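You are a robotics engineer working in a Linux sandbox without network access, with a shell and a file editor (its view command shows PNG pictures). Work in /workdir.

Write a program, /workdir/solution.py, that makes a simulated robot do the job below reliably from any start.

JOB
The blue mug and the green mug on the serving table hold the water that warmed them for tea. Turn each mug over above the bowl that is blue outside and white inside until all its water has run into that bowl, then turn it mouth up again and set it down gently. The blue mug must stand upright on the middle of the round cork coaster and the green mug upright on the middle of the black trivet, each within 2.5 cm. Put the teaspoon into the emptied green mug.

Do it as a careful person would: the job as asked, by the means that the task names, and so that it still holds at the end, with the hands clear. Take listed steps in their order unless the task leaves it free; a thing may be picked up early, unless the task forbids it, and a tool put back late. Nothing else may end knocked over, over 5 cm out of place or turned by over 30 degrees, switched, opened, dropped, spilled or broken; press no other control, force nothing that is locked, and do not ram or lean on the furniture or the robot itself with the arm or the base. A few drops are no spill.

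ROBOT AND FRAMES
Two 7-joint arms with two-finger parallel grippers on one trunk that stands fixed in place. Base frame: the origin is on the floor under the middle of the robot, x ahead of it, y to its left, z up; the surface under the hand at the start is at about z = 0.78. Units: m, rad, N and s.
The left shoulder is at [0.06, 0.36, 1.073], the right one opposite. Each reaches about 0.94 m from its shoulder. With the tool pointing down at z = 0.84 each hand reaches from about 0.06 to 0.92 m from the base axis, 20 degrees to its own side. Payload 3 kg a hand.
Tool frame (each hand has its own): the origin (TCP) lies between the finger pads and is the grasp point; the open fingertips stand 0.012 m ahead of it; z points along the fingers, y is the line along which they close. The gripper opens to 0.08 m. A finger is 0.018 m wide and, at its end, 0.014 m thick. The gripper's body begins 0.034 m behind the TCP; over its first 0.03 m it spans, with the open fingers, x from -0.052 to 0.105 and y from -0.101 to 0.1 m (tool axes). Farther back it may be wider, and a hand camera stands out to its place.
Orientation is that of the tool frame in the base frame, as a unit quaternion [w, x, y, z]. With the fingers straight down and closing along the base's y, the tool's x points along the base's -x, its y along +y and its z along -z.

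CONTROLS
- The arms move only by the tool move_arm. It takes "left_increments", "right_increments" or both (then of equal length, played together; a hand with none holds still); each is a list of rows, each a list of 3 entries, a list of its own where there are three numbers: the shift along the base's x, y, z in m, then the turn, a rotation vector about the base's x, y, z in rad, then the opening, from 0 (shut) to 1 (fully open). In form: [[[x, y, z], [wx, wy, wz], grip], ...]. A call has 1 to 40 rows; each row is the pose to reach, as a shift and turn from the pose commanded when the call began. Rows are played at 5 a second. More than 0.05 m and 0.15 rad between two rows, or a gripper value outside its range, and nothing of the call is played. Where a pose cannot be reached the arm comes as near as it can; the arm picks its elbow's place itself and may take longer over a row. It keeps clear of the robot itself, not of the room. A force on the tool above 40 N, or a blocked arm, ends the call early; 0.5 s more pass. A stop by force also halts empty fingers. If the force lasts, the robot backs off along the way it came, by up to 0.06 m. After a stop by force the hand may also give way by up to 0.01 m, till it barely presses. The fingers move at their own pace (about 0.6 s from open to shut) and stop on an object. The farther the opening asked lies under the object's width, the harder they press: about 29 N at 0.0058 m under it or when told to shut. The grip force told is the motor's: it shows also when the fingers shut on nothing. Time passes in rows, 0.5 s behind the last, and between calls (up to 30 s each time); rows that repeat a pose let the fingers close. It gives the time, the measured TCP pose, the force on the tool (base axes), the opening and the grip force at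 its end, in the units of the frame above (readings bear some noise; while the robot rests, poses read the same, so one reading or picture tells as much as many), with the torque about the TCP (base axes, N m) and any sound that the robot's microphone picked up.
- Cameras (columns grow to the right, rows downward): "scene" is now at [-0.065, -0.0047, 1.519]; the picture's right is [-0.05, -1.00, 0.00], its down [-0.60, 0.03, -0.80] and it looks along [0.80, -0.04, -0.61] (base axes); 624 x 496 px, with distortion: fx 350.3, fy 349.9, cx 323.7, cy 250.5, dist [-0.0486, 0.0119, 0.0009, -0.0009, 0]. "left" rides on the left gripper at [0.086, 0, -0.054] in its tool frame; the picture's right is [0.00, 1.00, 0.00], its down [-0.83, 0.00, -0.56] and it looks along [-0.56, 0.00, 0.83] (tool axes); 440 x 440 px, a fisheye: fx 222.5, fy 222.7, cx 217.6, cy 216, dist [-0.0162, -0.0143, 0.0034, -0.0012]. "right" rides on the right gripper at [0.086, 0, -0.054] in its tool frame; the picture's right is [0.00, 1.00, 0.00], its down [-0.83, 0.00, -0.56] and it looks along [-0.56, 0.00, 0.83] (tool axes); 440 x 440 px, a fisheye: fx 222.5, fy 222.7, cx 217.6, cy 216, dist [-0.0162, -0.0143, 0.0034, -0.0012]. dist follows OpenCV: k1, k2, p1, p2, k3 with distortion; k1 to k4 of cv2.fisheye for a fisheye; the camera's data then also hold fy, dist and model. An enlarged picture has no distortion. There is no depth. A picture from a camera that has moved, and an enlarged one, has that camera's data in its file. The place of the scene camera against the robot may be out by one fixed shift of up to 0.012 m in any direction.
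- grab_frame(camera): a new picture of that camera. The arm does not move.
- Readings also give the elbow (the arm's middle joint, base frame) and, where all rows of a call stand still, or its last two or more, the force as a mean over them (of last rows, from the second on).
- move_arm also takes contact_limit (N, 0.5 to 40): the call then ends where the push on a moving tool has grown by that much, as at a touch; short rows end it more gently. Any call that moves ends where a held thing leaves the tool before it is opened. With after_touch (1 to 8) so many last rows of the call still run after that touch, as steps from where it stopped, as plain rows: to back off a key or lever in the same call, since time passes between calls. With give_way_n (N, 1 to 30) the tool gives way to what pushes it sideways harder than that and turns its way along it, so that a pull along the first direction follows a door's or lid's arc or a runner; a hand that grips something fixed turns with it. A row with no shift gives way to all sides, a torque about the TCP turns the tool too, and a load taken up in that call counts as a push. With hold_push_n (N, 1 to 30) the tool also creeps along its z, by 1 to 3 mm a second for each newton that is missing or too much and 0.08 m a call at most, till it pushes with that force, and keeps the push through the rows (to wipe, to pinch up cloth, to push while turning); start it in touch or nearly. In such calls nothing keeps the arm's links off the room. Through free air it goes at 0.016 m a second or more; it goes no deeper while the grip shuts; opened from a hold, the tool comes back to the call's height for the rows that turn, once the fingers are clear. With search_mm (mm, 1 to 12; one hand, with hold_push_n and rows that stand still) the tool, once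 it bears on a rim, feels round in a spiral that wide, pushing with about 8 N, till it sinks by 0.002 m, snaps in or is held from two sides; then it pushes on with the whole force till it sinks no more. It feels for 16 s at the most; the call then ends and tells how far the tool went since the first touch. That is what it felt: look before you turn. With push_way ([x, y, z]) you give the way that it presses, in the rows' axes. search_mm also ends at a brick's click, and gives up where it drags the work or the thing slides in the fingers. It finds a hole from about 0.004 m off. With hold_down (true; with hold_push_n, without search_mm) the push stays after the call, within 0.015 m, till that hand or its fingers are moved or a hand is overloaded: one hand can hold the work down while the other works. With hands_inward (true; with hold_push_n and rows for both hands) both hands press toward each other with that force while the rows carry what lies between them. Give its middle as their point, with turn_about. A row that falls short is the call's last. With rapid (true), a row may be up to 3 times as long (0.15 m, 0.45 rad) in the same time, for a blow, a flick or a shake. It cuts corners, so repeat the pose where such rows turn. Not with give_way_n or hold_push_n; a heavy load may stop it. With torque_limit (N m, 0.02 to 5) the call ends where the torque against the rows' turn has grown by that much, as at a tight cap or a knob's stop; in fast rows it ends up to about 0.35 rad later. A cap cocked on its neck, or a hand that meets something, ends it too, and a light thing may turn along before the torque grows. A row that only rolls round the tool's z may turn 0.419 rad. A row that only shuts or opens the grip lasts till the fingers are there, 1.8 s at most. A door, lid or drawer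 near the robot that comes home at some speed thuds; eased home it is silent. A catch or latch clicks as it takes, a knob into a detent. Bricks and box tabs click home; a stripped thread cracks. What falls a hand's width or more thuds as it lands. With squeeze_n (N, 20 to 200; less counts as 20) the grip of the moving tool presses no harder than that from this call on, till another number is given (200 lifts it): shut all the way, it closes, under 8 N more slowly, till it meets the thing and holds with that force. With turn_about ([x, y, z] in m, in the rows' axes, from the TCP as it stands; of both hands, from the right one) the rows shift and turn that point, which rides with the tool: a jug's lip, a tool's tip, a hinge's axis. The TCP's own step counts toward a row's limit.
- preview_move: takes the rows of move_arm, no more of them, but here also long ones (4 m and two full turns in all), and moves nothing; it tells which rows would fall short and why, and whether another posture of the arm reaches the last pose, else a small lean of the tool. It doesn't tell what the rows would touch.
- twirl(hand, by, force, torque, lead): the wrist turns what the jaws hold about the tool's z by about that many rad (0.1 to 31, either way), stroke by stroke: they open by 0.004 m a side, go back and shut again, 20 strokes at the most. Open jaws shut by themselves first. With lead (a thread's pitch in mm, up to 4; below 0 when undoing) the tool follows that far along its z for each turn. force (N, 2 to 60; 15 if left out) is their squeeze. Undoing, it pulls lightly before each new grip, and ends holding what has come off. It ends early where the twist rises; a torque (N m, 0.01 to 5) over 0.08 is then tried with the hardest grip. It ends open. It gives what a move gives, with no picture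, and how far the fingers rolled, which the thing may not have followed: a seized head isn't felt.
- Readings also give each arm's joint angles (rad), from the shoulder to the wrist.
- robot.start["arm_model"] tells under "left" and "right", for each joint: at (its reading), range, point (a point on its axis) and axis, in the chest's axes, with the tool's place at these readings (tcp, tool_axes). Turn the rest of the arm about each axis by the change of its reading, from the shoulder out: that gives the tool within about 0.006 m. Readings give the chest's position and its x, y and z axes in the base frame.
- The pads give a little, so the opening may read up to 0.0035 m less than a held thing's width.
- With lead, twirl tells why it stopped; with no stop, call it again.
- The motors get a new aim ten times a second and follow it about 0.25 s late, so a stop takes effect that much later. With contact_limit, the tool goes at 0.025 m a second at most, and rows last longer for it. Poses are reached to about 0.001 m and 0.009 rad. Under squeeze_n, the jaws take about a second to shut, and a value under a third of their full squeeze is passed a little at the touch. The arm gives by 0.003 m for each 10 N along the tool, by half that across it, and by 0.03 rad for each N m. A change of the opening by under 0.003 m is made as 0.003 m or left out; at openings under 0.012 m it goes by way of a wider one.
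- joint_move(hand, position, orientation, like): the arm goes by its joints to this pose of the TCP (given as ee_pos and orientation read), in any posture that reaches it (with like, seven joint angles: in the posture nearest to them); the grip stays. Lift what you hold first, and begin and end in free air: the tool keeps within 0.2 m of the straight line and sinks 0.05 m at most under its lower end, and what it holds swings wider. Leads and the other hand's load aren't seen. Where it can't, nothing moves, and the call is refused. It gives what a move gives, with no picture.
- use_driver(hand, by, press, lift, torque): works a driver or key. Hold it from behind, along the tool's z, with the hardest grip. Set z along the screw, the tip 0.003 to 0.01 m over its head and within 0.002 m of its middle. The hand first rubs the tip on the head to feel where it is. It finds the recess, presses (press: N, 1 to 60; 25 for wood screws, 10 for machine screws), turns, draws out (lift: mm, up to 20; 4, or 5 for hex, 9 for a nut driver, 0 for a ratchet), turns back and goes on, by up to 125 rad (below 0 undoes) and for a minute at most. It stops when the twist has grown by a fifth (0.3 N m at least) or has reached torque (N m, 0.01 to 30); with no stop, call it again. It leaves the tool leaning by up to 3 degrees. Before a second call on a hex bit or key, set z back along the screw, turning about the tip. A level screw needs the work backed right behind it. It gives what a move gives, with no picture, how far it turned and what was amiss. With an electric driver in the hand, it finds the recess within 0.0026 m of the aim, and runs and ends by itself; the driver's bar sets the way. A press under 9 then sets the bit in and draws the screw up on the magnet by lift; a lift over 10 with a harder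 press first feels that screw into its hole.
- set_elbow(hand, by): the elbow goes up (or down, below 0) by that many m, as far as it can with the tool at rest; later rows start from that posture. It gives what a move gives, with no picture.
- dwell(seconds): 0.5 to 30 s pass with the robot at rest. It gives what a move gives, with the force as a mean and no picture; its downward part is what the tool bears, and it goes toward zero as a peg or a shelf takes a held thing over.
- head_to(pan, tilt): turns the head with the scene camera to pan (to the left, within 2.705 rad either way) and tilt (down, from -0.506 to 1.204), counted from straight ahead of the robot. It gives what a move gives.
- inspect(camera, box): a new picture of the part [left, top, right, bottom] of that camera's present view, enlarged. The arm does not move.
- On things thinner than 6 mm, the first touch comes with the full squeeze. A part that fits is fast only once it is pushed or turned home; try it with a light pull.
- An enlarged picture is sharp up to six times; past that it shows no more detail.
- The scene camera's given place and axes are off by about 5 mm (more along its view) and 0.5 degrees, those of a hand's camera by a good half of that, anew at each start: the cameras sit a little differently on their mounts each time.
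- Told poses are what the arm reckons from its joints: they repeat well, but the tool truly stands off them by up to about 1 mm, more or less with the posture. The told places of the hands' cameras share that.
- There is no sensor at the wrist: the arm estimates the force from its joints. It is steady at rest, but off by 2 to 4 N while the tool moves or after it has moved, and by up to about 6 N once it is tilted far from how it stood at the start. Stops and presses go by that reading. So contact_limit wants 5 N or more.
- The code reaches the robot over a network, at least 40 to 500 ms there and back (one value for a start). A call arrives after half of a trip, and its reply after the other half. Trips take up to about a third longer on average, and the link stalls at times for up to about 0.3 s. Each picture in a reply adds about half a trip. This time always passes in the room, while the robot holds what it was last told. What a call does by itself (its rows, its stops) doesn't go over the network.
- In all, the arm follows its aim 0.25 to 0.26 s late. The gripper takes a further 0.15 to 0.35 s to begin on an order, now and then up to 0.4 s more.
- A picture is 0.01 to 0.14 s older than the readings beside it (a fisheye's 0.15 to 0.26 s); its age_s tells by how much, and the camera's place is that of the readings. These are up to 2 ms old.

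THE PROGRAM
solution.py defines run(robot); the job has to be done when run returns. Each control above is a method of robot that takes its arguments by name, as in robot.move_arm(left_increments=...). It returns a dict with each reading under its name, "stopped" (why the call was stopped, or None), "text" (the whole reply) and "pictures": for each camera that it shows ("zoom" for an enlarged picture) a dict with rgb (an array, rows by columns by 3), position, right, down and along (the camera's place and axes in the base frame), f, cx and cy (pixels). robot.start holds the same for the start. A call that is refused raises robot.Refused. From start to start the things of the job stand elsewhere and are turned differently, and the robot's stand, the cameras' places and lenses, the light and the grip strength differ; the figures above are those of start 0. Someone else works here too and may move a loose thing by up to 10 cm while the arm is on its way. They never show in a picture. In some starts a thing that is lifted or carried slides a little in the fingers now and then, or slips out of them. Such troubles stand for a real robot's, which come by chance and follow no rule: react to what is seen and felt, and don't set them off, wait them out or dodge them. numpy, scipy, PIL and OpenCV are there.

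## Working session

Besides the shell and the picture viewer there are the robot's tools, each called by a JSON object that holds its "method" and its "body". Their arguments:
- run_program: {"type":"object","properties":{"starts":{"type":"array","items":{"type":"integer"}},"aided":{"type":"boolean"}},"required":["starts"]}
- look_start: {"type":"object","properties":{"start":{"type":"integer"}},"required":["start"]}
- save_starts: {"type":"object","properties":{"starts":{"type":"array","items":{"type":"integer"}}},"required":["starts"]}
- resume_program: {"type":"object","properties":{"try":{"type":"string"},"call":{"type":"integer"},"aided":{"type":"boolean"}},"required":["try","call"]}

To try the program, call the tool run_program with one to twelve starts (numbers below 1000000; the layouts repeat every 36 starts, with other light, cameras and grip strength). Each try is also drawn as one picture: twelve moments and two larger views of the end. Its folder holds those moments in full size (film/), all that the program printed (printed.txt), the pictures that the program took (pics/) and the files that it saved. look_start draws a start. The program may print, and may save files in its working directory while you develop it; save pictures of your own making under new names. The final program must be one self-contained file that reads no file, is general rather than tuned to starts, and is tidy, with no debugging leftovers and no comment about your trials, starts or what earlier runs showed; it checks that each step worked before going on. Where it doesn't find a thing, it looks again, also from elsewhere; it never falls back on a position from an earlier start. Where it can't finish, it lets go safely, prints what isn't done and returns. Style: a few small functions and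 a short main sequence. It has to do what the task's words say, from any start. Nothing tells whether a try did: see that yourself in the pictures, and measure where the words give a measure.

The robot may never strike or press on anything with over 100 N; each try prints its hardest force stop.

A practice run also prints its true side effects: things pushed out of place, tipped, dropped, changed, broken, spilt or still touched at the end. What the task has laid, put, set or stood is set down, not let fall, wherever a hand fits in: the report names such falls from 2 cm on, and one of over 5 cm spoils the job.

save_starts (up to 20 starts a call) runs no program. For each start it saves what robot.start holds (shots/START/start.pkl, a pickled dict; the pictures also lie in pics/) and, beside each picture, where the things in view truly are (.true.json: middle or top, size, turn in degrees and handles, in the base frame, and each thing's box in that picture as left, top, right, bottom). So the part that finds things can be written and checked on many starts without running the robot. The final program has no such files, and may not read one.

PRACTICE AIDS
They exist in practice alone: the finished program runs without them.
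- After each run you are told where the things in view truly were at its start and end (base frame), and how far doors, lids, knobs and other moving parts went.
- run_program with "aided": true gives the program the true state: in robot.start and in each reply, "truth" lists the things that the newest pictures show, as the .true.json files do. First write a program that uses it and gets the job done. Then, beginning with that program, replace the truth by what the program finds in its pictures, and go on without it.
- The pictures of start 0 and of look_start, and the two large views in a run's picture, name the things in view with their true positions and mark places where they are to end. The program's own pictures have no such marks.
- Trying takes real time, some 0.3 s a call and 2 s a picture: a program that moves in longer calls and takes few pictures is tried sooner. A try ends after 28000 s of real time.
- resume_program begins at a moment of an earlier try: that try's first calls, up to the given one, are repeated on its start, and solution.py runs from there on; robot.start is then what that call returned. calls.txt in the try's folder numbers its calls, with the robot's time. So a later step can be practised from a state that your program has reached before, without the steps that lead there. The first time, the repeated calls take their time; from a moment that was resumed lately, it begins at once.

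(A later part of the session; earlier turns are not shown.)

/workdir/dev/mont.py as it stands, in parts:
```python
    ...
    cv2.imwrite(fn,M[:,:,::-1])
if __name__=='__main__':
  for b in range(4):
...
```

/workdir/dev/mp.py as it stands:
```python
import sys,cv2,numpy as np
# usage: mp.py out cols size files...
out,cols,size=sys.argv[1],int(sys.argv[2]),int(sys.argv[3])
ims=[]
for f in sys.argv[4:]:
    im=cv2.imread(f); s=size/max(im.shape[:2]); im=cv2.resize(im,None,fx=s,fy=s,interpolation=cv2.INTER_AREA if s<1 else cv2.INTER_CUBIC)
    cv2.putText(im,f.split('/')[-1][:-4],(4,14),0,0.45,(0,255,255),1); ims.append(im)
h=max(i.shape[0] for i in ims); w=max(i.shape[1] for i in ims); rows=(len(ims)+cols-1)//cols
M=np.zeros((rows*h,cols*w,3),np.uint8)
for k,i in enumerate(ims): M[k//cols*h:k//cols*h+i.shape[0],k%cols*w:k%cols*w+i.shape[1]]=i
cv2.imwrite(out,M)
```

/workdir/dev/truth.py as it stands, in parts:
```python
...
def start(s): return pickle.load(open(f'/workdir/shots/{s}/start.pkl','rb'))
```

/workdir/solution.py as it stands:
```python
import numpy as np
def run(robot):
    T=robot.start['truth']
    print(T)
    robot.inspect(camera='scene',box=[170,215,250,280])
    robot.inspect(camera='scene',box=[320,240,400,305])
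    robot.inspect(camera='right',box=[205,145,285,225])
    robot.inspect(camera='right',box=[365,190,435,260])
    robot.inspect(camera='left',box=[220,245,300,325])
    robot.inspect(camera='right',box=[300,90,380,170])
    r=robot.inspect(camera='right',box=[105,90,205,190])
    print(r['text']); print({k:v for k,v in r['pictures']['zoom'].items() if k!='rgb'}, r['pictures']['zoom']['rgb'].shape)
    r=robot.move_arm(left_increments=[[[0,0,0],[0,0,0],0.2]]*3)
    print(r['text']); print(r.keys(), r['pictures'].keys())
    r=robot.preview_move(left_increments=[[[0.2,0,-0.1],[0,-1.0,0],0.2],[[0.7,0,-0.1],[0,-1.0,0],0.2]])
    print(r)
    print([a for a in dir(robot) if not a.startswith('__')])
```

View /workdir/dev/v.png

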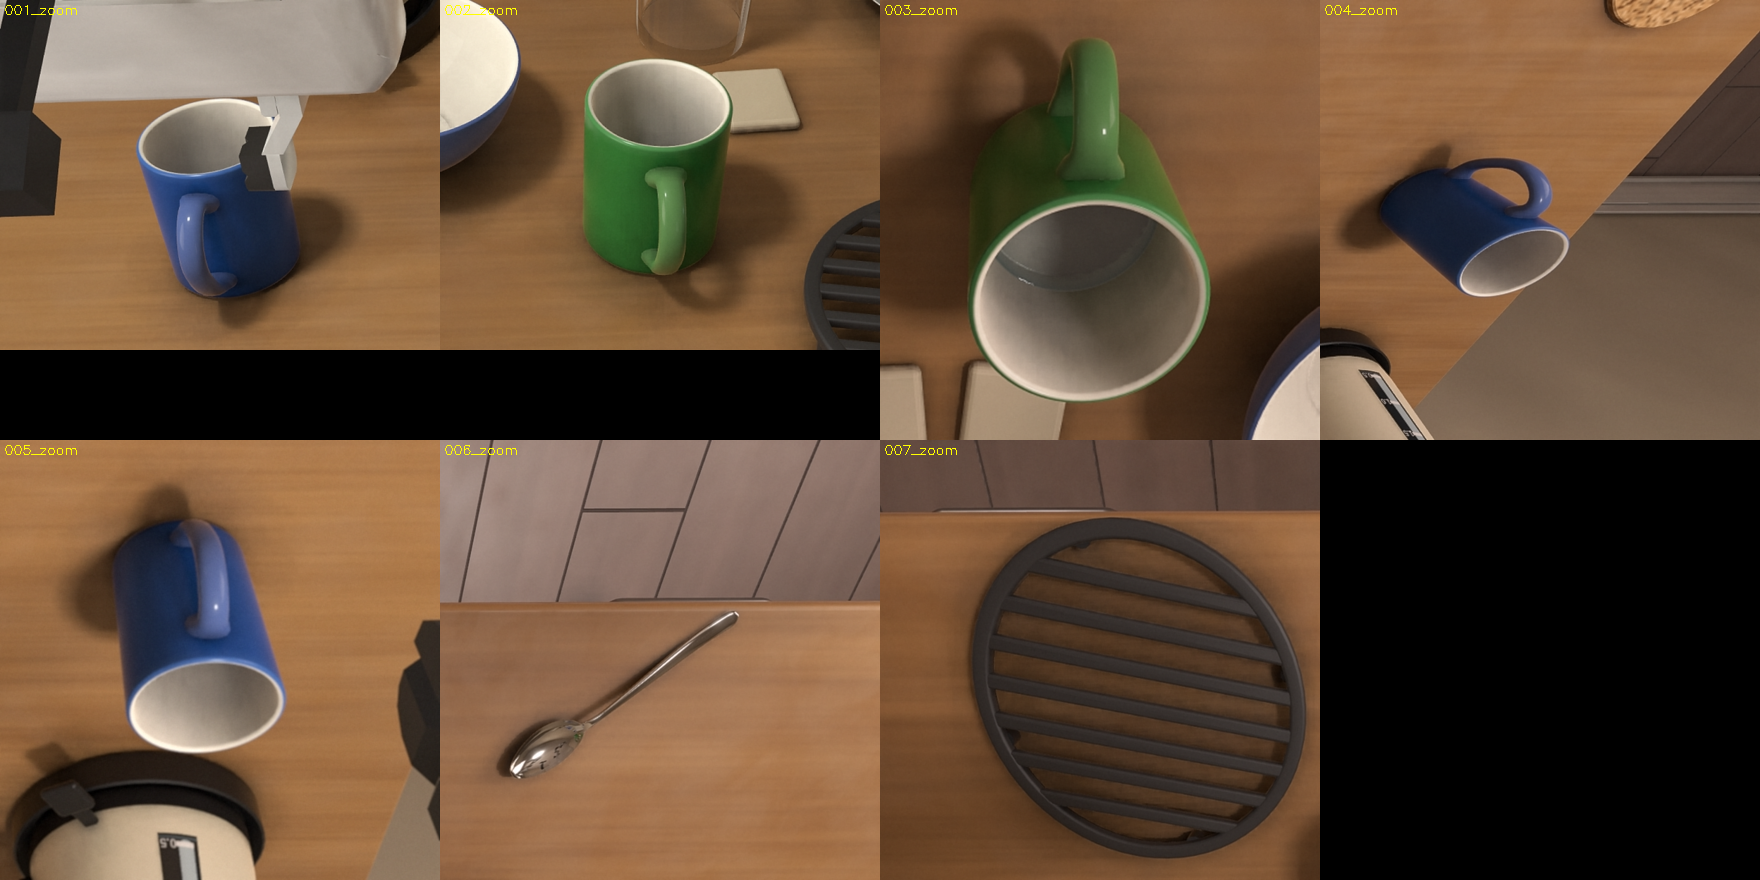

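```bash
cd /workdir/dev; cat > kin.py <<'E'
import numpy as np
from scipy.spatial.transform import Rotation as Rot
def rot(v): return Rot.from_rotvec(v).as_matrix()
def rv(R): return Rot.from_matrix(R).as_rotvec()
def rod(a,t):
    K=np.array([[0,-a[2],a[1]],[a[2],0,-a[0]],[-a[1],a[0],0]]); return np.eye(3)+np.sin(t)*K+(1-np.cos(t))*K@K
class Kin:
    def __init__(s,st,side):
        m=st['arm_model'][side]; c=np.array(st['chest position']); A=np.array(st['chest axes']).T
        s.q0=np.array(m['at']); s.lo,s.hi=np.array(m['range']).T
        s.P=np.array(m['point'])@A.T+c; s.A=np.array(m['axis'])@A.T; s.A/=np.linalg.norm(s.A,axis=1)[:,None]
        s.p=A@np.array(m['tcp'])+c; s.R=A@np.array(m['tool_axes']).T
    def fk(s,q):
        R=np.eye(3); t=np.zeros(3); P=[];A=[]
        for i in range(7):
            P.append(R@s.P[i]+t); A.append(R@s.A[i])
            Q=rod(s.A[i],q[i]-s.q0[i]); t=t+R@(s.P[i]-Q@s.P[i]); R=R@Q
        return R@s.p+t,R@s.R,np.array(P),np.array(A)
    def ik(s,p,R,q,it=60,null=0.0):
        q=np.array(q,float); mid=(s.lo+s.hi)/2
        for k in range(it):
            pp,RR,P,A=s.fk(q); e=np.r_[p-pp,rv(R@RR.T)*0.3]
            if np.linalg.norm(e)<2e-4: return q,True
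            J=np.r_[np.cross(A,pp-P).T,A.T*0.3]
            w=np.ones(7)
            for _ in range(3):
                Jw=J*w; dq=w*(Jw.T@np.linalg.solve(Jw@Jw.T+1e-4*np.eye(6),e))
                bad=((q+dq<s.lo+.03)&(dq<0))|((q+dq>s.hi-.03)&(dq>0))
                if not (bad&(w>0)).any(): break
                w[bad]=0
            dq*=min(1,0.3/max(1e-9,np.abs(dq).max())); q=np.clip(q+dq,s.lo+.03,s.hi-.03)
        return q,False
def toolR(yaw,pitch,roll=0):
    z=np.array([np.cos(pitch)*np.cos(yaw),np.cos(pitch)*np.sin(yaw),-np.sin(pitch)])
    x=np.array([np.sin(pitch)*np.cos(yaw),np.sin(pitch)*np.sin(yaw),np.cos(pitch)])
    return np.c_[x,np.cross(z,x),z]@rot([0,0,roll])
E
cat > k1.py <<'E'
from kin import *; from truth import *
np.set_printoptions(precision=2,suppress=True,linewidth=200)
st=start(0); rng=np.random.default_rng(0)
for side,p in [('left',[.77,.312,.84]),('left',[.91,.42,.84]),('left',[.63,.39,.84]),('right',[.545,-.187,.84]),('right',[.72,.05,.84])]:
    K=Kin(st,side)
    for a in [35,50]:
        sols=[]
        for t in range(200):
            q,ok=K.ik(np.array(p),toolR(0,np.radians(a)),rng.uniform(K.lo,K.hi))
            if ok and K.fk(q)[2][3][2]>1.0 and abs(q[0])<1.6: sols.append(q)
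        sols.sort(key=lambda q:q[4])
        print(side,p,a,len(sols))
        for q in sols[::max(1,len(sols)//6)]:
            P=K.fk(q)[2]; print('   ',q,'elbow',P[3],'W',P[4])
E
python3 k1.py
```

```text
left [0.77, 0.312, 0.84] 35 21
    [-0.11  0.72  0.17  1.69 -2.83  0.25 -0.39] elbow [0.33 0.38 1.26] W [0.65 0.35 1.03]
    [-0.16  0.73  0.22  1.7  -2.8   0.26 -0.45] elbow [0.33 0.39 1.25] W [0.65 0.35 1.02]
    [-1.09  1.52  1.27  1.89 -2.62  0.77 -1.76] elbow [0.28 0.6  1.06] W [0.59 0.4  0.94]
    [-0.68  0.92  0.77  1.78 -2.59  0.43 -1.08] elbow [0.32 0.5  1.22] W [0.62 0.39 0.99]
    [-0.74  0.97  0.84  1.79 -2.58  0.47 -1.16] elbow [0.32 0.51 1.21] W [0.62 0.39 0.99]
    [-0.81  1.03  0.92  1.81 -2.57  0.51 -1.25] elbow [0.31 0.53 1.19] W [0.62 0.4  0.98]
    [ 0.79  0.93 -0.73  1.71  2.75  0.28  1.  ] elbow [0.3  0.19 1.21] W [0.63 0.24 1.  ]
left [0.77, 0.312, 0.84] 50 30
    [ 0.18  0.84 -0.2   1.4  -2.74 -0.22 -0.26] elbow [0.35 0.32 1.22] W [0.7  0.33 1.05]
    [-1.08  1.62  1.38  1.86 -2.27  0.96 -2.11] elbow [0.28 0.6  1.04] W [0.6  0.39 0.97]
    [-0.74  0.97  0.83  1.77 -1.94  0.41 -1.74] elbow [0.32 0.51 1.21] W [0.63 0.4  0.99]
    [ 0.51  0.93 -0.74  1.68 -1.37 -0.43 -1.4 ] elbow [0.34 0.27 1.21] W [0.65 0.4  1.01]
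    [ 0.23  0.74 -0.26  1.94 -0.42 -0.25 -2.58] elbow [0.33 0.32 1.25] W [0.58 0.36 0.95]
    [ 0.17  0.8   0.06  1.58  1.98 -0.19  1.3 ] elbow [0.34 0.31 1.23] W [0.66 0.23 1.01]
left [0.91, 0.42, 0.84] 35 34
    [-0.79  1.6   1.2   1.13 -2.19  0.39 -2.24] elbow [0.34 0.53 1.03] W [0.71 0.49 0.91]
    [-0.22  1.22  0.02  1.01 -1.4  -0.17 -1.89] elbow [0.38 0.43 1.1 ] W [0.72 0.5  0.94]
    [-0.17  1.21 -0.07  1.05 -1.19 -0.21 -2.01] elbow [0.38 0.42 1.11] W [0.72 0.5  0.93]
    [-0.23  1.19  0.42  1.18  0.77 -0.25  2.03] elbow [0.38 0.4  1.12] W [0.72 0.34 0.93]
    [-0.13  1.2   0.33  1.    1.4  -0.17  1.48] elbow [0.38 0.38 1.11] W [0.74 0.33 0.96]
    [-0.13  1.2   0.33  1.    1.4  -0.17  1.48] elbow [0.38 0.38 1.11] W [0.74 0.33 0.97]
    [ 0.02  1.18  0.05  1.    1.66 -0.05  1.46] elbow [0.38 0.35 1.12] W [0.75 0.33 0.97]
left [0.91, 0.42, 0.84] 50 27
    [-0.79  1.7   1.43  1.15 -1.97  0.76 -2.6 ] elbow [0.34 0.52 1.02] W [0.72 0.47 0.95]
    [-0.72  1.47  1.1   1.13 -1.66  0.57 -2.55] elbow [0.35 0.51 1.07] W [0.72 0.47 0.95]
    [-0.47  1.2   0.54  1.16 -1.02  0.27 -2.65] elbow [0.36 0.47 1.12] W [0.72 0.46 0.95]
    [-0.4   1.16  0.42  1.19 -0.83  0.21 -2.74] elbow [0.37 0.45 1.13] W [0.71 0.45 0.95]
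    [-0.34  1.13  0.33  1.21 -0.68  0.18 -2.82] elbow [0.37 0.44 1.14] W [0.71 0.45 0.94]
    [-0.29  1.12  0.26  1.22 -0.52  0.15 -2.91] elbow [0.37 0.43 1.14] W [0.71 0.44 0.94]
    [-0.1   1.08  0.05  1.25  0.11  0.11 -3.34] elbow [0.38 0.39 1.15] W [0.71 0.4  0.94]
left [0.63, 0.39, 0.84] 35 10
    [-1.35  1.01  1.12  2.3  -2.82  0.59 -1.23] elbow [0.2  0.62 1.21] W [0.48 0.47 0.98]
    [-1.45  1.21  1.18  2.32 -2.78  0.66 -1.47] elbow [0.17 0.66 1.16] W [0.47 0.48 0.97]
    [-1.5   1.3   1.2   2.33 -2.76  0.7  -1.58] elbow [0.16 0.67 1.13] W [0.46 0.48 0.96]
    [-1.54  1.4   1.22  2.34 -2.75  0.73 -1.68] elbow [0.15 0.67 1.1 ] W [0.45 0.48 0.95]
    [ 1.5  -1.67 -1.9   2.37 -2.75  0.84 -1.96] elbow [0.12 0.68 1.01] W [0.44 0.47 0.93]
    [-1.56  1.46  1.23  2.35 -2.75  0.76 -1.75] elbow [0.14 0.68 1.08] W [0.45 0.48 0.95]
    [ 1.47  1.55 -1.25  2.39  2.77  0.92  1.74] elbow [0.17 0.05 1.05] W [0.45 0.3  0.95]
    [ 1.05  0.75 -1.    2.31  2.8   0.62  0.89] elbow [0.24 0.18 1.27] W [0.49 0.32 1.  ]
    [ 1.04  0.74 -0.99  2.31  2.8   0.62  0.88] elbow [0.24 0.18 1.27] W [0.49 0.32 1.  ]
    [ 0.99  0.7  -0.95  2.3   2.81  0.6   0.82] elbow [0.25 0.2  1.28] W [0.49 0.33 1.01]
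left [0.63, 0.39, 0.84] 50 23
    [-0.76  0.56  0.6   2.12 -2.57  0.16 -0.94] elbow [0.26 0.48 1.31] W [0.54 0.46 1.03]
    [-0.89  0.61  0.72  2.15 -2.47  0.21 -1.11] elbow [0.25 0.51 1.3 ] W [0.53 0.47 1.02]
    [-1.01  0.67  0.83  2.18 -2.4   0.26 -1.26] elbow [0.24 0.53 1.29] W [0.52 0.47 1.02]
    [-1.45  1.21  1.23  2.29 -2.28  0.7  -1.86] elbow [0.18 0.65 1.16] W [0.48 0.47 0.98]
    [-0.08  0.51 -0.01  2.46 -0.12 -0.54 -3.1 ] elbow [0.29 0.38 1.31] W [0.43 0.39 0.94]
    [-0.35  0.54  0.32  2.46  0.16 -0.54 -3.44] elbow [0.28 0.41 1.3 ] W [0.43 0.36 0.94]
    [ 1.36  1.29 -1.27  2.32  2.31  0.85  1.8 ] elbow [0.2  0.07 1.14] W [0.48 0.3  0.99]
    [ 0.35  0.48 -0.32  2.11  2.61  0.15  0.67] elbow [0.27 0.31 1.32] W [0.55 0.34 1.04]
right [0.545, -0.187, 0.84] 35 6
    [-1.21  1.51  1.25  2.61 -2.81  1.33 -1.48] elbow [ 0.24 -0.63  1.07] W [ 0.38 -0.27  0.97]
    [ 1.15  0.41 -0.71  2.41 -2.65  0.48  0.05] elbow [ 0.18 -0.22  1.34] W [ 0.43 -0.18  1.03]
    [ 0.66  0.31 -0.26  2.44 -2.58  0.57 -0.17] elbow [ 0.21 -0.27  1.35] W [ 0.43 -0.2   1.03]
    [-0.85  0.71  1.14  2.54 -2.56  0.96 -0.84] elbow [ 0.27 -0.49  1.29] W [ 0.41 -0.25  1.01]
    [-0.03  0.32  0.41  2.47 -2.54  0.68 -0.39] elbow [ 0.23 -0.33  1.35] W [ 0.42 -0.22  1.03]
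    [-1.16 -1.42  1.98  2.39  2.7   0.43  2.01] elbow [ 0.   -0.04  1.09] W [ 0.35 -0.11  0.93]
right [0.545, -0.187, 0.84] 50 8
    [ 0.38  0.32 -0.08  2.33 -2.36  0.25 -0.51] elbow [ 0.23 -0.3   1.35] W [ 0.47 -0.23  1.05]
    [ 0.18  0.32  0.12  2.35 -2.32  0.3  -0.6 ] elbow [ 0.23 -0.32  1.35] W [ 0.47 -0.24  1.05]
    [-0.23  0.35  0.52  2.38 -2.26  0.39 -0.76] elbow [ 0.24 -0.36  1.34] W [ 0.46 -0.25  1.04]
    [ 1.22  0.59 -0.77  2.63  0.01 -0.52 -2.5 ] elbow [ 0.19 -0.17  1.3 ] W [ 0.36 -0.24  0.95]
    [-1.42 -0.92  2.06  2.34  2.35  0.26  1.86] elbow [ 0.09 -0.08  1.23] W [ 0.39 -0.1   0.98]
    [ 1.58  0.77 -0.98  2.28  2.53  0.15  1.54] elbow [ 0.13 -0.11  1.27] W [ 0.41 -0.1   1.  ]
    [ 1.53  0.73 -0.96  2.27  2.6   0.12  1.43] elbow [ 0.14 -0.12  1.28] W [ 0.42 -0.1   1.01]
    [ 1.52  0.72 -0.95  2.26  2.62  0.12  1.4 ] elbow [ 0.14 -0.12  1.28] W [ 0.42 -0.1   1.01]
right [0.72, 0.05, 0.84] 35 28
    [-0.26  1.42  1.22  1.62 -2.47  1.16 -1.41] elbow [ 0.39 -0.37  1.09] W [ 0.56 -0.04  0.97]
    [-0.03  1.07  0.83  1.58 -2.18  0.9  -1.19] elbow [ 0.37 -0.31  1.17] W [ 0.57 -0.03  0.99]
    [ 0.37  0.87  0.27  1.53 -1.9   0.6  -1.03] elbow [ 0.33 -0.23  1.21] W [ 0.58 -0.03  1.  ]
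    [ 1.04  0.98 -0.64  1.52 -1.38  0.15 -0.97] elbow [ 0.25 -0.13  1.19] W [ 0.58 -0.02  1.  ]
    [ 1.27  1.15 -0.94  1.63 -0.66 -0.06 -1.42] elbow [ 0.22 -0.09  1.16] W [ 0.56 -0.04  0.97]
    [ 1.5   1.51 -1.09  1.52  1.37  0.14 -3.02] elbow [ 0.16 -0.05  1.05] W [0.5  0.04 0.89]
    [ 0.97  1.34 -0.45  0.79  2.48 -0.55  1.48] elbow [ 0.27 -0.11  1.07] W [0.55 0.14 0.96]
right [0.72, 0.05, 0.84] 50 28
    [-0.31  1.7   1.5   1.57 -2.38  1.32 -1.76] elbow [ 0.38 -0.38  1.03] W [ 0.57 -0.04  0.99]
    [-0.09  1.13  0.92  1.51 -1.85  0.87 -1.52] elbow [ 0.37 -0.32  1.16] W [ 0.59 -0.04  1.  ]
    [ 0.15  0.95  0.55  1.5  -1.59  0.64 -1.48] elbow [ 0.35 -0.27  1.2 ] W [ 0.59 -0.04  1.  ]
    [ 0.67  0.86 -0.16  1.54 -1.02  0.3  -1.62] elbow [ 0.3  -0.19  1.22] W [ 0.58 -0.04  1.  ]
    [ 0.83  0.88 -0.36  1.57 -0.75  0.21 -1.76] elbow [ 0.28 -0.16  1.21] W [ 0.57 -0.04  0.99]
    [ 1.09  0.98 -0.61  1.62 -0.03  0.12 -2.26] elbow [ 0.24 -0.12  1.19] W [ 0.54 -0.02  0.96]
    [ 1.41  1.31 -1.01  1.52  1.14  0.35 -3.  ] elbow [ 0.18 -0.06  1.11] W [0.52 0.04 0.94]
```

```bash
cd /workdir/dev; cat > rect.py <<'E'
import json,cv2,numpy as np
def load(f):
    c=json.load(open(f+'.json')); c['rgb']=cv2.imread(f+'.png')[:,:,::-1].copy(); return c
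def proj(c,P):
    d=np.asarray(P,float)-np.array(c['position']); x,y,z=d@np.array(c['right']),d@np.array(c['down']),d@np.array(c['along'])
    return np.stack([c['cx']+c['f']*x/z,c['cy']+c.get('fy',c['f'])*y/z],-1)
if __name__=='__main__':
    c=load('../runs/003_start0/pics/004_zoom'); print({k:v for k,v in c.items() if k!='rgb'})
    res=0.0002
    X,Z=np.meshgrid(np.arange(0.841-0.1,0.841+0.05,res),np.arange(0.9,0.77,-res))
    uv=proj(c,np.stack([X,X*0+0.312,Z],-1)).astype(np.float32)
    im=cv2.remap(c['rgb'],uv[...,0],uv[...,1],cv2.INTER_CUBIC)
    for k in range(0,im.shape[1],50): cv2.line(im,(k,0),(k,im.shape[0]),(255,255,0),1); cv2.putText(im,str(int(k/5-100)),(k+2,12),0,.4,(255,255,255))
    for k in range(0,im.shape[0],50): cv2.line(im,(0,k),(im.shape[1],k),(255,255,0),1); cv2.putText(im,str(int(120-k/5)),(2,k-2),0,.4,(255,255,255))
    cv2.imwrite('v.png',im[:,:,::-1])
E
python3 rect.py
```

```text
{'position': [0.5353, -0.1998, 1.2034], 'right': [0.0006, 1.0, 0.001], 'down': [0.8275, -0.0011, 0.5616], 'along': [0.5616, 0.0004, -0.8275], 'f': 527.4, 'cx': -417.6, 'cy': 183.3, 'age_s': 0.241}
```

View /workdir/dev/v.png

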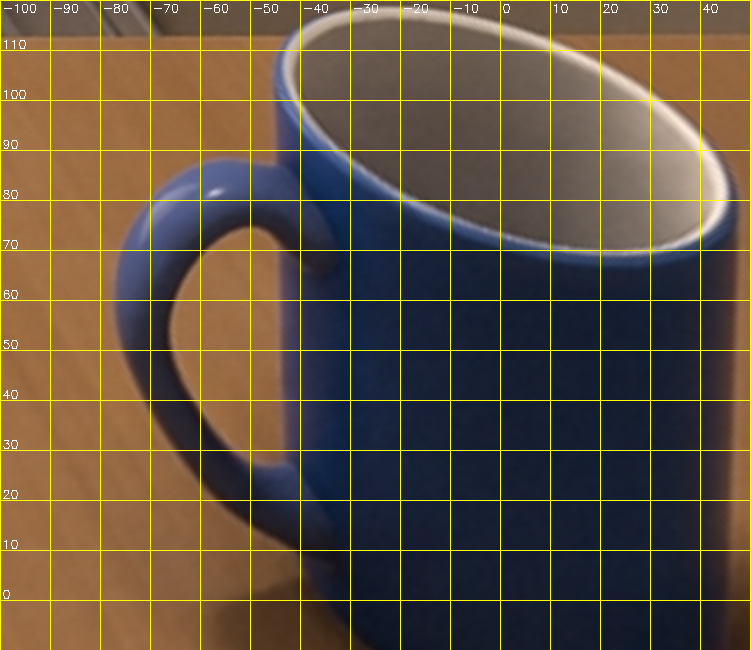

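```bash
cd /workdir/dev; cat > lib0.py <<'E'
np.set_printoptions(precision=3,suppress=True,linewidth=200)
def quat(R):
    x,y,z,w=Rot.from_matrix(R).as_quat(); return [w,x,y,z]
class Arm:
    def __init__(s,robot,side):
        s.robot,s.side=robot,side; s.r=robot.start; s.grip=s.r[side+'_opening']/0.08
        s.K=Kin(robot.start,side) if 'arm_model' in robot.start else None
    def get(s,k): return np.array(s.r[s.side+'_'+k])
    @property
    def p(s): return s.get('ee_pos')
    @property
    def R(s): return Rot.from_quat(np.roll(s.get('orientation'),-1)).as_matrix()
    def show(s,tag):
        print(tag,'t',s.r['clock'],'p',s.p,'q',s.get('joint angles'),'el',s.get('elbow'),'F',s.get('wrist_force'),'T',s.get('torque'),'op',s.get('opening'),s.get('gripper_force'),'STOP '+str(s.r['stopped']) if s.r['stopped'] else '')
    def rows(s,poses): return [[list(p-s.p),list(rv(R@s.R.T)),s.grip] for p,R in poses]
    def dense(s,way,dp,dr):
        way=[(s.p,s.R)]+[(np.array(p,float),R) for p,R in way]
        L=np.r_[0,np.cumsum([max(np.linalg.norm(b[0]-a[0])/dp,np.linalg.norm(rv(b[1]@a[1].T))/dr,1e-6) for a,b in zip(way,way[1:])])]
        n=int(np.ceil(L[-1]))+2
        v=np.minimum(1,np.minimum(np.arange(1,n+1),np.arange(n,0,-1))/3); u=np.cumsum(v)/v.sum()*L[-1]
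        out=[]
        for t in u:
            i=min(np.searchsorted(L,t,'right')-1,len(L)-2); f=(t-L[i])/(L[i+1]-L[i]); a,b=way[i],way[i+1]
            out.append((a[0]+f*(b[0]-a[0]),rot(f*rv(b[1]@a[1].T))@a[1]))
        return out
    def move(s,way,dp=0.03,dr=0.1,**kw):
        poses=s.dense(way,dp,dr)
        for k in range(0,len(poses),40):
            s.r=s.robot.move_arm(**{s.side+'_increments':s.rows(poses[k:k+40])},**kw)
            if s.r['stopped']: return False
        return True
    def fingers(s,g,**kw):
        s.grip=g; s.r=s.robot.move_arm(**{s.side+'_increments':[[[0,0,0],[0,0,0],g]]*3},**kw)
    def jump(s,p,R,like):
        s.r=s.robot.joint_move(hand=s.side,position=list(p),orientation=quat(R),like=list(like))
def project(c,P):
    d=np.asarray(P,float)-c['position']; x,y,z=d@c['right'],d@c['down'],d@c['along']
    if c.get('model')=='fisheye':
        r=np.hypot(x,y); t=np.arctan2(r,z); k=c['dist']; g=t*(1+k[0]*t**2+k[1]*t**4+k[2]*t**6+k[3]*t**8)/np.maximum(r,1e-9); x,y=x*g,y*g
    else:
        x,y=x/z,y/z
        if 'dist' in c:
            k=c['dist']; r=x*x+y*y; g=1+k[0]*r+k[1]*r*r+k[4]*r**3
            x,y=x*g+2*k[2]*x*y+k[3]*(r+2*x*x),y*g+k[2]*(r+2*y*y)+2*k[3]*x*y
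    return np.stack([c['cx']+c['f']*x,c['cy']+c.get('fy',c['f'])*y],-1)
def peek(robot,P,rad,cam=None):
    cam=cam or robot.start['pictures']['scene']
    u,v=project(cam,P); h=rad*cam['f']/np.linalg.norm(np.array(P)-cam['position'])
    H,W=cam['rgb'].shape[:2]
    return robot.inspect(camera='scene',box=[int(max(0,u-h*1.25)),int(max(0,v-h)),int(min(W,u+h*1.25)),int(min(H,v+h))])
E
cat > e1.py <<'E'
def run(robot):
    T=robot.start['truth']
    mug=[t for t in T if t['name']=='mug'][0]; bowl=np.array([t for t in T if t['name']=='slop bowl'][0]['centre'])
    foot=np.array(mug['centre'])+[0.018,0,0]; foot[2]=0.78
    L=Arm(robot,'left'); Rr=Arm(robot,'right')
    Rr.move([(np.array([0.45,-0.5,1.15]),Rr.R)])
    a=np.radians(35); R=toolR(0,a); g=foot+[-0.066,0,0.069]
    L.fingers(0.6)
    L.jump(g-R[:,2]*0.1+[0,0,0.06],R,[-1.0,0.8,1.0,2.0,-2.6,0.6,-1.2]); L.show('jump')
    robot.grab_frame(camera='left'); robot.grab_frame(camera='scene')
    L.move([(g-R[:,2]*0.06,R)]); L.show('pre')
    robot.grab_frame(camera='left')
    L.move([(g,R)],dp=0.015); L.show('at')
    robot.grab_frame(camera='left')
    L.fingers(0); L.show('shut')
    robot.grab_frame(camera='left'); peek(robot,g,0.15)
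    L.move([(g+[0,0,0.1],R)],dp=0.015); L.show('lift')
    L.r=robot.dwell(seconds=1); L.show('dwell'); print(L.r['text'])
    r=robot.grab_frame(camera='left'); print([t for t in r['truth'] if t['name']=='mug']); peek(robot,L.p,0.15)
    # pour inward: rotate about the handle direction, pitching the tool to level
    yaw=np.radians(-25)
    Mt=R.T; ft=R.T@(foot-g)
    def pose(phi):
        pitch=a*(1-min(1,phi/np.radians(150)))
        Rt=toolR(yaw,pitch,phi); M=Rt@Mt; ax=M[:,2]
        d=np.array([0,0,-1.])+ax*ax[2]; d=d/np.linalg.norm(d) if phi>0.01 else Rt[:,1]
        lip=ft+Mt[:,2]*0.095+Rt.T@d*0.039
        side=rot([0,0,yaw])@[0,1,0]
        h=0.848+0.03+0.095*max(0,ax[2])
        return np.array([bowl[0],bowl[1],h])+side*0.02-Rt@lip,Rt,np.degrees(np.arccos(ax[2]))
    L.move([pose(0)[:2]],dp=0.02); L.show('over'); robot.grab_frame(camera='scene')
    prev=0
    for d in [40,60,75,90,105,120,135,150,170]:
        L.move([pose(np.radians(x))[:2] for x in np.linspace(prev,d,6)[1:]],dp=0.02,dr=0.06); prev=d
        L.show(f'roll {d} tilt {pose(np.radians(d))[2]:.0f}'); print('   err',L.p-pose(np.radians(d))[0],rv(L.R@pose(np.radians(d))[1].T))
        r=robot.grab_frame(camera='left'); print('   ',[(t['centre'],t['tilt']) for t in r['truth'] if t['name']=='mug']); peek(robot,bowl+[0,0.03,0.08],0.15)
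    L.move([pose(np.radians(x))[:2] for x in np.linspace(prev,0,18)[1:]],dp=0.02,dr=0.1); L.show('back')
    r=robot.grab_frame(camera='left'); print('   ',[t for t in r['truth'] if t['name']=='mug'])
    c=np.array([t for t in T if t['name']=='coaster'][0]['top'])
    R2=toolR(0,a); p=c-R2@ft
    L.move([(p+[0,0,0.1],R2),(p+[0,0,0.015],R2)]); L.show('above');robot.grab_frame(camera='left')
    L.move([(p-[0,0,0.01],R2)],dp=0.003,contact_limit=6); L.show('down'); print(p)
    L.fingers(0.6); L.move([(L.p-R2[:,2]*0.08,R2)]); L.show('off'); robot.grab_frame(camera='left')
E
cat kin.py lib0.py e1.py > ../solution.py
```

```text
(no output)
```

{"method": "run_program", "body": {"starts": [0], "aided": true}}

```text
start 0: the program crashed; ended at 54 s after 47 calls; force stops 0; side effects: mug tipped; mug is still touched; picture: runs/004_start0/film.png
truly, at the start (base frame, m): mug middle [0.823, 0.312, 0.827], turned 180.0 degrees; slop bowl middle [0.804, -0.01, 0.814], turned 93.0 degrees; coaster top [0.62, 0.394, 0.786], turned 99.0 degrees; mug middle [0.705, -0.154, 0.827], turned 180.0 degrees; trivet top [0.641, -0.318, 0.798], turned 79.0 degrees; teaspoon middle [0.599, 0.06, 0.787], turned -52.0 degrees; trivet middle [0.641, -0.318, 0.789], turned 79.0 degrees; coaster middle [0.62, 0.394, 0.783], turned 99.0 degrees; tea bag middle [0.833, -0.172, 0.784]; tea bag middle [0.834, -0.234, 0.784]; tumbler middle [0.91, -0.205, 0.826], turned -90.0 degrees
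truly, at the end (base frame, m): mug middle [0.848, 0.053, 0.934], turned 125.0 degrees; slop bowl middle [0.804, -0.01, 0.814], turned 93.0 degrees; coaster top [0.62, 0.394, 0.786], turned 99.0 degrees; mug middle [0.705, -0.154, 0.827], turned 180.0 degrees; trivet top [0.641, -0.318, 0.798], turned 79.0 degrees; teaspoon middle [0.599, 0.06, 0.787], turned -52.0 degrees; sugar bowl lid middle [1.02, 0.035, 0.856], turned -90.0 degrees; sugar bowl middle [1.02, 0.035, 0.812], turned -90.0 degrees; left serving table drawer middle [0.764, 0.146, 0.662], slid to 0.0 (shut 0.0, open 0.34); tea bag middle [0.833, -0.172, 0.784]; kettle switch middle [1.024, 0.252, 0.818], turned to 0.0 degrees (shut 0.0, open 14.0); tumbler middle [0.91, -0.205, 0.826], turned -90.0 degrees; tea bag middle [0.834, -0.234, 0.784]; tumbler middle [1.03, -0.16, 0.826], turned -90.0 degrees; kettle middle [1.12, 0.276, 0.894], turned -90.0 degrees; kettle lid middle [1.121, 0.304, 0.995], turned to -0.0 degrees (shut 0.0, open 82.0)
truly, parts that move: left serving table drawer slides from 0 (shut) to 340 (open) mm: 0 at the start, 0 to 0 on the way, 0 at the end; kettle switch turns from 0 (shut) to 14 (open) degrees: 0 at the start, 0 to 0 on the way, 0 at the end; kettle lid turns from 0 (shut) to 82 (open) degrees: -0 at the start, -0 to -0 on the way, -0 at the end
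002 0.004] [-0.034  0.053  0.005]
    [([0.853, 0.058, 0.927], 78), ([0.705, -0.154, 0.827], 0)]
roll 105 tilt 96 t 43.0 p [0.81  0.082 0.943] q [-0.674  1.717  1.477  1.546 -2.859  0.464 -3.478] el [0.355 0.49  1.019] F [-0.6 -1.4 -2.3] T [0.29 0.65 0.08] op 0.0139 29.3 
   err [0.009 0.009 0.004] [-0.198  0.196  0.049]
    [([0.853, 0.058, 0.927], 81), ([0.705, -0.154, 0.827], 0)]
roll 120 tilt 110 t 45.2 p [0.808 0.081 0.944] q [-0.674  1.719  1.48   1.55  -2.862  0.464 -3.533] el [0.355 0.49  1.019] F [ 0.1 -1.2 -2.3] T [ 0.2   0.68 -0.03] op 0.0139 28.8 
   err [ 0.018  0.016 -0.005] [-0.361  0.335  0.078]
    [([0.852, 0.056, 0.928], 83), ([0.705, -0.154, 0.827], 0)]
roll 135 tilt 123 t 47.3 p [0.807 0.079 0.947] q [-0.675  1.719  1.484  1.557 -2.85   0.471 -3.599] el [0.354 0.49  1.019] F [-0.2 -0.4 -3.1] T [ 0.17  0.49 -0.07] op 0.0139 29.2 
   err [ 0.03   0.024 -0.008] [-0.525  0.478  0.098]
    [([0.85, 0.055, 0.93], 86), ([0.705, -0.154, 0.827], 0)]
roll 150 tilt 135 t 49.6 p [0.806 0.077 0.949] q [-0.677  1.717  1.485  1.566 -2.862  0.48  -3.63 ] el [0.354 0.491 1.02 ] F [ 0.3  0.9 -1.9] T [ 0.19  0.67 -0.27] op 0.0139 28.8 
   err [ 0.044  0.031 -0.008] [-0.704  0.612  0.109]
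    [([0.849, 0.054, 0.933], 88), ([0.705, -0.154, 0.827], 0)]
roll 170 tilt 144 t 51.7 p [0.805 0.076 0.951] q [-0.675  1.703  1.478  1.567 -2.861  0.476 -3.639] el [0.355 0.491 1.024] F [-0.4  0.5 -2.3] T [ 0.24  0.62 -0.07] op 0.0139 28.2 
   err [ 0.055  0.036 -0.009] [-1.002  0.736  0.151]
    [([0.848, 0.053, 0.934], 89), ([0.705, -0.154, 0.827], 0)]
Traceback (most recent call last):
  File "solution.py", line 123, in run
    L.move([pose(np.radians(x))[:2] for x in np.linspace(prev,0,18)[1:]],dp=0.02,dr=0.1); L.show('back')
    ~~~~~~^^^^^^^^^^^^^^^^^^^^^^^^^^^^^^^^^^^^^^^^^^^^^^^^^^^^^^^^^^^^^^^^^^^^^^^^^^^^^^
  File "solution.py", line 65, in move
    s.r=s.robot.move_arm(**{s.side+'_increments':s.rows(poses[k:k+40])},**kw)
        ~~~~~~~~~~~~~~~~^^^^^^^^^^^^^^^^^^^^^^^^^^^^^^^^^^^^^^^^^^^^^^^^^^^^^
Refused: row 1 steps farther than a row can; nothing moved
```

```bash
cd /workdir; head -c 5500 runs/004_start0/printed.txt | grep -v "^right_\|^chest\|^head"; ls runs/004_start0/pics/*.png | xargs -n1 basename | tr '\n' ' '; cd runs/004_start0/pics; python3 /workdir/dev/mp.py /workdir/dev/v.png 4 440 $(ls *.png | sed -n '4,11p;12p;18p;19p;20p')
```

```text
jump t 9.4 p [0.693 0.312 0.967] q [-1.054  0.581  1.108  2.135 -2.386  0.394 -1.159] el [0.225 0.501 1.317] F [ 0.2 -0.3  0.8] T [0.22 0.25 0.07] op 0.048 0.0 
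pre t 12.0 p [0.725 0.312 0.883] q [-0.908  0.845  0.977  2.005 -2.534  0.504 -1.176] el [0.278 0.528 1.248] F [-0.1  0.5  1.2] T [0.07 0.3  0.03] op 0.048 0.0 
at t 14.5 p [0.776 0.312 0.849] q [-0.778  1.     0.892  1.787 -2.546  0.478 -1.236] el [0.314 0.521 1.2  ] F [0.2 0.8 0.5] T [-0.02  0.3  -0.04] op 0.048 0.1 
shut t 16.8 p [0.776 0.312 0.849] q [-0.778  1.     0.89   1.787 -2.545  0.48  -1.237] el [0.314 0.52  1.2  ] F [0.2 0.5 0.5] T [ 0.01  0.36 -0.05] op 0.0138 29.1 
lift t 20.2 p [0.775 0.312 0.949] q [-0.829  0.785  0.942  1.847 -2.292  0.389 -1.356] el [0.283 0.505 1.262] F [ 0.8  0.4 -3. ] T [0.15 0.47 0.03] op 0.0138 28.6 
dwell t 21.9 p [0.775 0.312 0.949] q [-0.829  0.785  0.942  1.847 -2.292  0.389 -1.356] el [0.283 0.505 1.262] F [ 0.8  0.5 -2.9] T [0.15 0.46 0.02] op 0.0138 28.7 
clock: 21.9
left_ee_pos: [0.775, 0.3121, 0.9486]
left_orientation: [0.001, 0.886, 0.0, 0.464]
left_wrist_force: [0.8, 0.5, -2.9]
left_mean force: [0.78, 0.36, -2.97]
left_torque: [0.15, 0.46, 0.02]
left_opening: 0.0138
left_gripper_force: 28.7
left_joint angles: [-0.829, 0.785, 0.942, 1.847, -2.292, 0.389, -1.356]
left_elbow: [0.2829, 0.505, 1.2618]
[{'name': 'mug', 'centre': [0.822, 0.312, 0.926], 'size': [0.116, 0.078, 0.095], 'yaw': 180.0, 'tilt': 1, 'foot_top_z': [0.877, 0.975], 'handles': [[0.769, 0.312, 0.935]]}, {'name': 'mug', 'centre': [0.705, -0.154, 0.827], 'size': [0.116, 0.078, 0.095], 'yaw': 180.0, 'tilt': 0, 'foot_top_z': [0.78, 0.875], 'handles': [[0.651, -0.154, 0.835]]}]
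over t 26.4 p [0.769 0.071 0.947] q [-0.45   0.958  0.932  1.634 -2.152  0.297 -1.684] el [0.347 0.425 1.215] F [-0.6  0.3 -3.3] T [ 0.04  0.4  -0.06] op 0.0138 28.8 
roll 40 tilt 36 t 30.4 p [0.803 0.086 0.955] q [-0.38   0.984  0.859  1.463 -2.566  0.197 -1.974] el [0.355 0.411 1.203] F [ 0.4 -1.5 -0.9] T [ 0.32  0.75 -0.08] op 0.0138 28.9 
   err [ 0.    -0.     0.001] [0.    0.008 0.   ]
    [([0.845, 0.062, 0.935], 35), ([0.705, -0.154, 0.827], 0)]
roll 60 tilt 54 t 34.5 p [0.81  0.087 0.951] q [-0.386  1.009  0.894  1.452 -2.864  0.244 -2.068] el [0.358 0.411 1.197] F [ 0.   0.5 -2.6] T [ 0.25  0.71 -0.08] op 0.0138 29.0 
   err [-0.    -0.001 -0.   ] [-0.001 -0.001 -0.005]
    [([0.852, 0.062, 0.933], 53), ([0.705, -0.154, 0.827], 0)]
roll 75 tilt 68 t 37.4 p [0.811 0.086 0.947] q [-0.583  1.319  1.211  1.513 -2.862  0.386 -2.744] el [0.364 0.468 1.123] F [ 1.   0.1 -2. ] T [ 0.24  0.67 -0.14] op 0.0139 29.4 
   err [ 0. -0. -0.] [ 0.001 -0.002  0.005]
    [([0.854, 0.062, 0.931], 67), ([0.705, -0.154, 0.827], 0)]
roll 90 tilt 82 t 40.9 p [0.809 0.082 0.943] q [-0.677  1.719  1.478  1.552 -2.857  0.471 -3.437] el [0.354 0.491 1.019] F [-0.1 -0.7 -0.8] T [0.4  0.78 0.07] op 0.0139 29.0 
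   err [0.002 0.002 0.004] [-0.034  0.053  0.005]
    [([0.853, 0.058, 0.927], 78), ([0.705, -0.154, 0.827], 0)]
roll 105 tilt 96 t 43.0 p [0.81  0.082 0.943] q [-0.674  1.717  1.477  1.546 -2.859  0.464 -3.478] el [0.355 0.49  1.019] F [-0.6 -1.4 -2.3] T [0.29 0.65 0.08] op 0.0139 29.3 
   err [0.009 0.009 0.004] [-0.198  0.196  0.049]
    [([0.853, 0.058, 0.927], 81), ([0.705, -0.154, 0.827], 0)]
roll 120 tilt 110 t 45.2 p [0.808 0.081 0.944] q [-0.674  1.719  1.48   1.55  -2.862  0.464 -3.533] el [0.355 0.49  1.019] F [ 0.1 -1.2 -2.3] T [ 0.2   0.68 -0.03] op 0.0139 28.8 
   err [ 0.018  0.016 -0.005] [-0.361  0.335  0.078]
    [([0.852, 0.056, 0.928], 83), ([0.705, -0.154, 0.827], 0)]
roll 135 tilt 123 t 47.3 p [0.807 0.079 0.947] q [-0.675  1.719  1.484  1.557 -2.85   0.471 -3.599] el [0.354 0.49  1.019] F [-0.2 -0.4 -3.1] T [ 0.17  0.49 -0.07] op 0.0139 29.2 
   err [ 0.03   0.024 -0.008] [-0.525  0.478  0.098]
    [([0.85, 0.055, 0.93], 86), ([0.705, -0.154, 0.827], 0)]
roll 150 tilt 135 t 49.6 p [0.806 0.077 0.949] q [-0.677  1.717  1.485  1.566 -2.862  0.48  -3.63 ] el [0.354 0.491 1.02 ] F [ 0.3  0.9 -1.9] T [ 0.19  0.67 -0.27] op 0.0139 28.8 
   err [ 0.044  0.031 -0.008] [-0.704  0.612  0.109]
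    [([0.849, 0.054, 0.933], 88), ([0.705, -0.154, 0.827], 0)]
roll 170 tilt 144 t 51.7 p [0.805 0.076 0.951] q [-0.675  1.703  1.478  1.567 -2.861  0.476 -3.639] el [0.355 0.491 1.024] F [-0.4  0.5 -2.3] T [ 0.24  0.62 -0.07] op 0.0139 28.2 
   err [ 0.055  0.036 -0.009] [-1.002  0.736  0.151]
    [([0.848, 0.053, 0.934], 89), ([0.705, -0.154, 0.827], 0)]
Traceback (most recent call last):
  File "solution.py", line 123, in run
    L.move([pose(np.radians(x))[:2] for x in np.linspace(prev,0,18)[1:]],dp=0.02,dr=0.1); L.show('back')
    ~~~~~~^^^^^^^^^^^^^^^^^^^^^^^^^^^^^^^^^^^^^^^^^^^^^^^^^^^^^^^^^^^^^^^^^^^^^^^^^^^^^^
  File "solution.py", line 65, in move
    s.r=s.robot.
000_left.png 000_right.png 000_scene.png 005_left.png 006_scene.png 008_left.png 010_left.png 013_left.png 014_zoom.png 018_left.png 019_zoom.png 021_scene.png 023_left.png 024_zoom.png 027_left.png 028_zoom.png 030_left.png 031_zoom.png 034_left.png 035_zoom.png 037_left.png 038_zoom.png 040_left.png 041_zoom.png 044_left.png 045_zoom.png 047_left.png 048_zoom.png 050_left.png 051_zoom.png 
```

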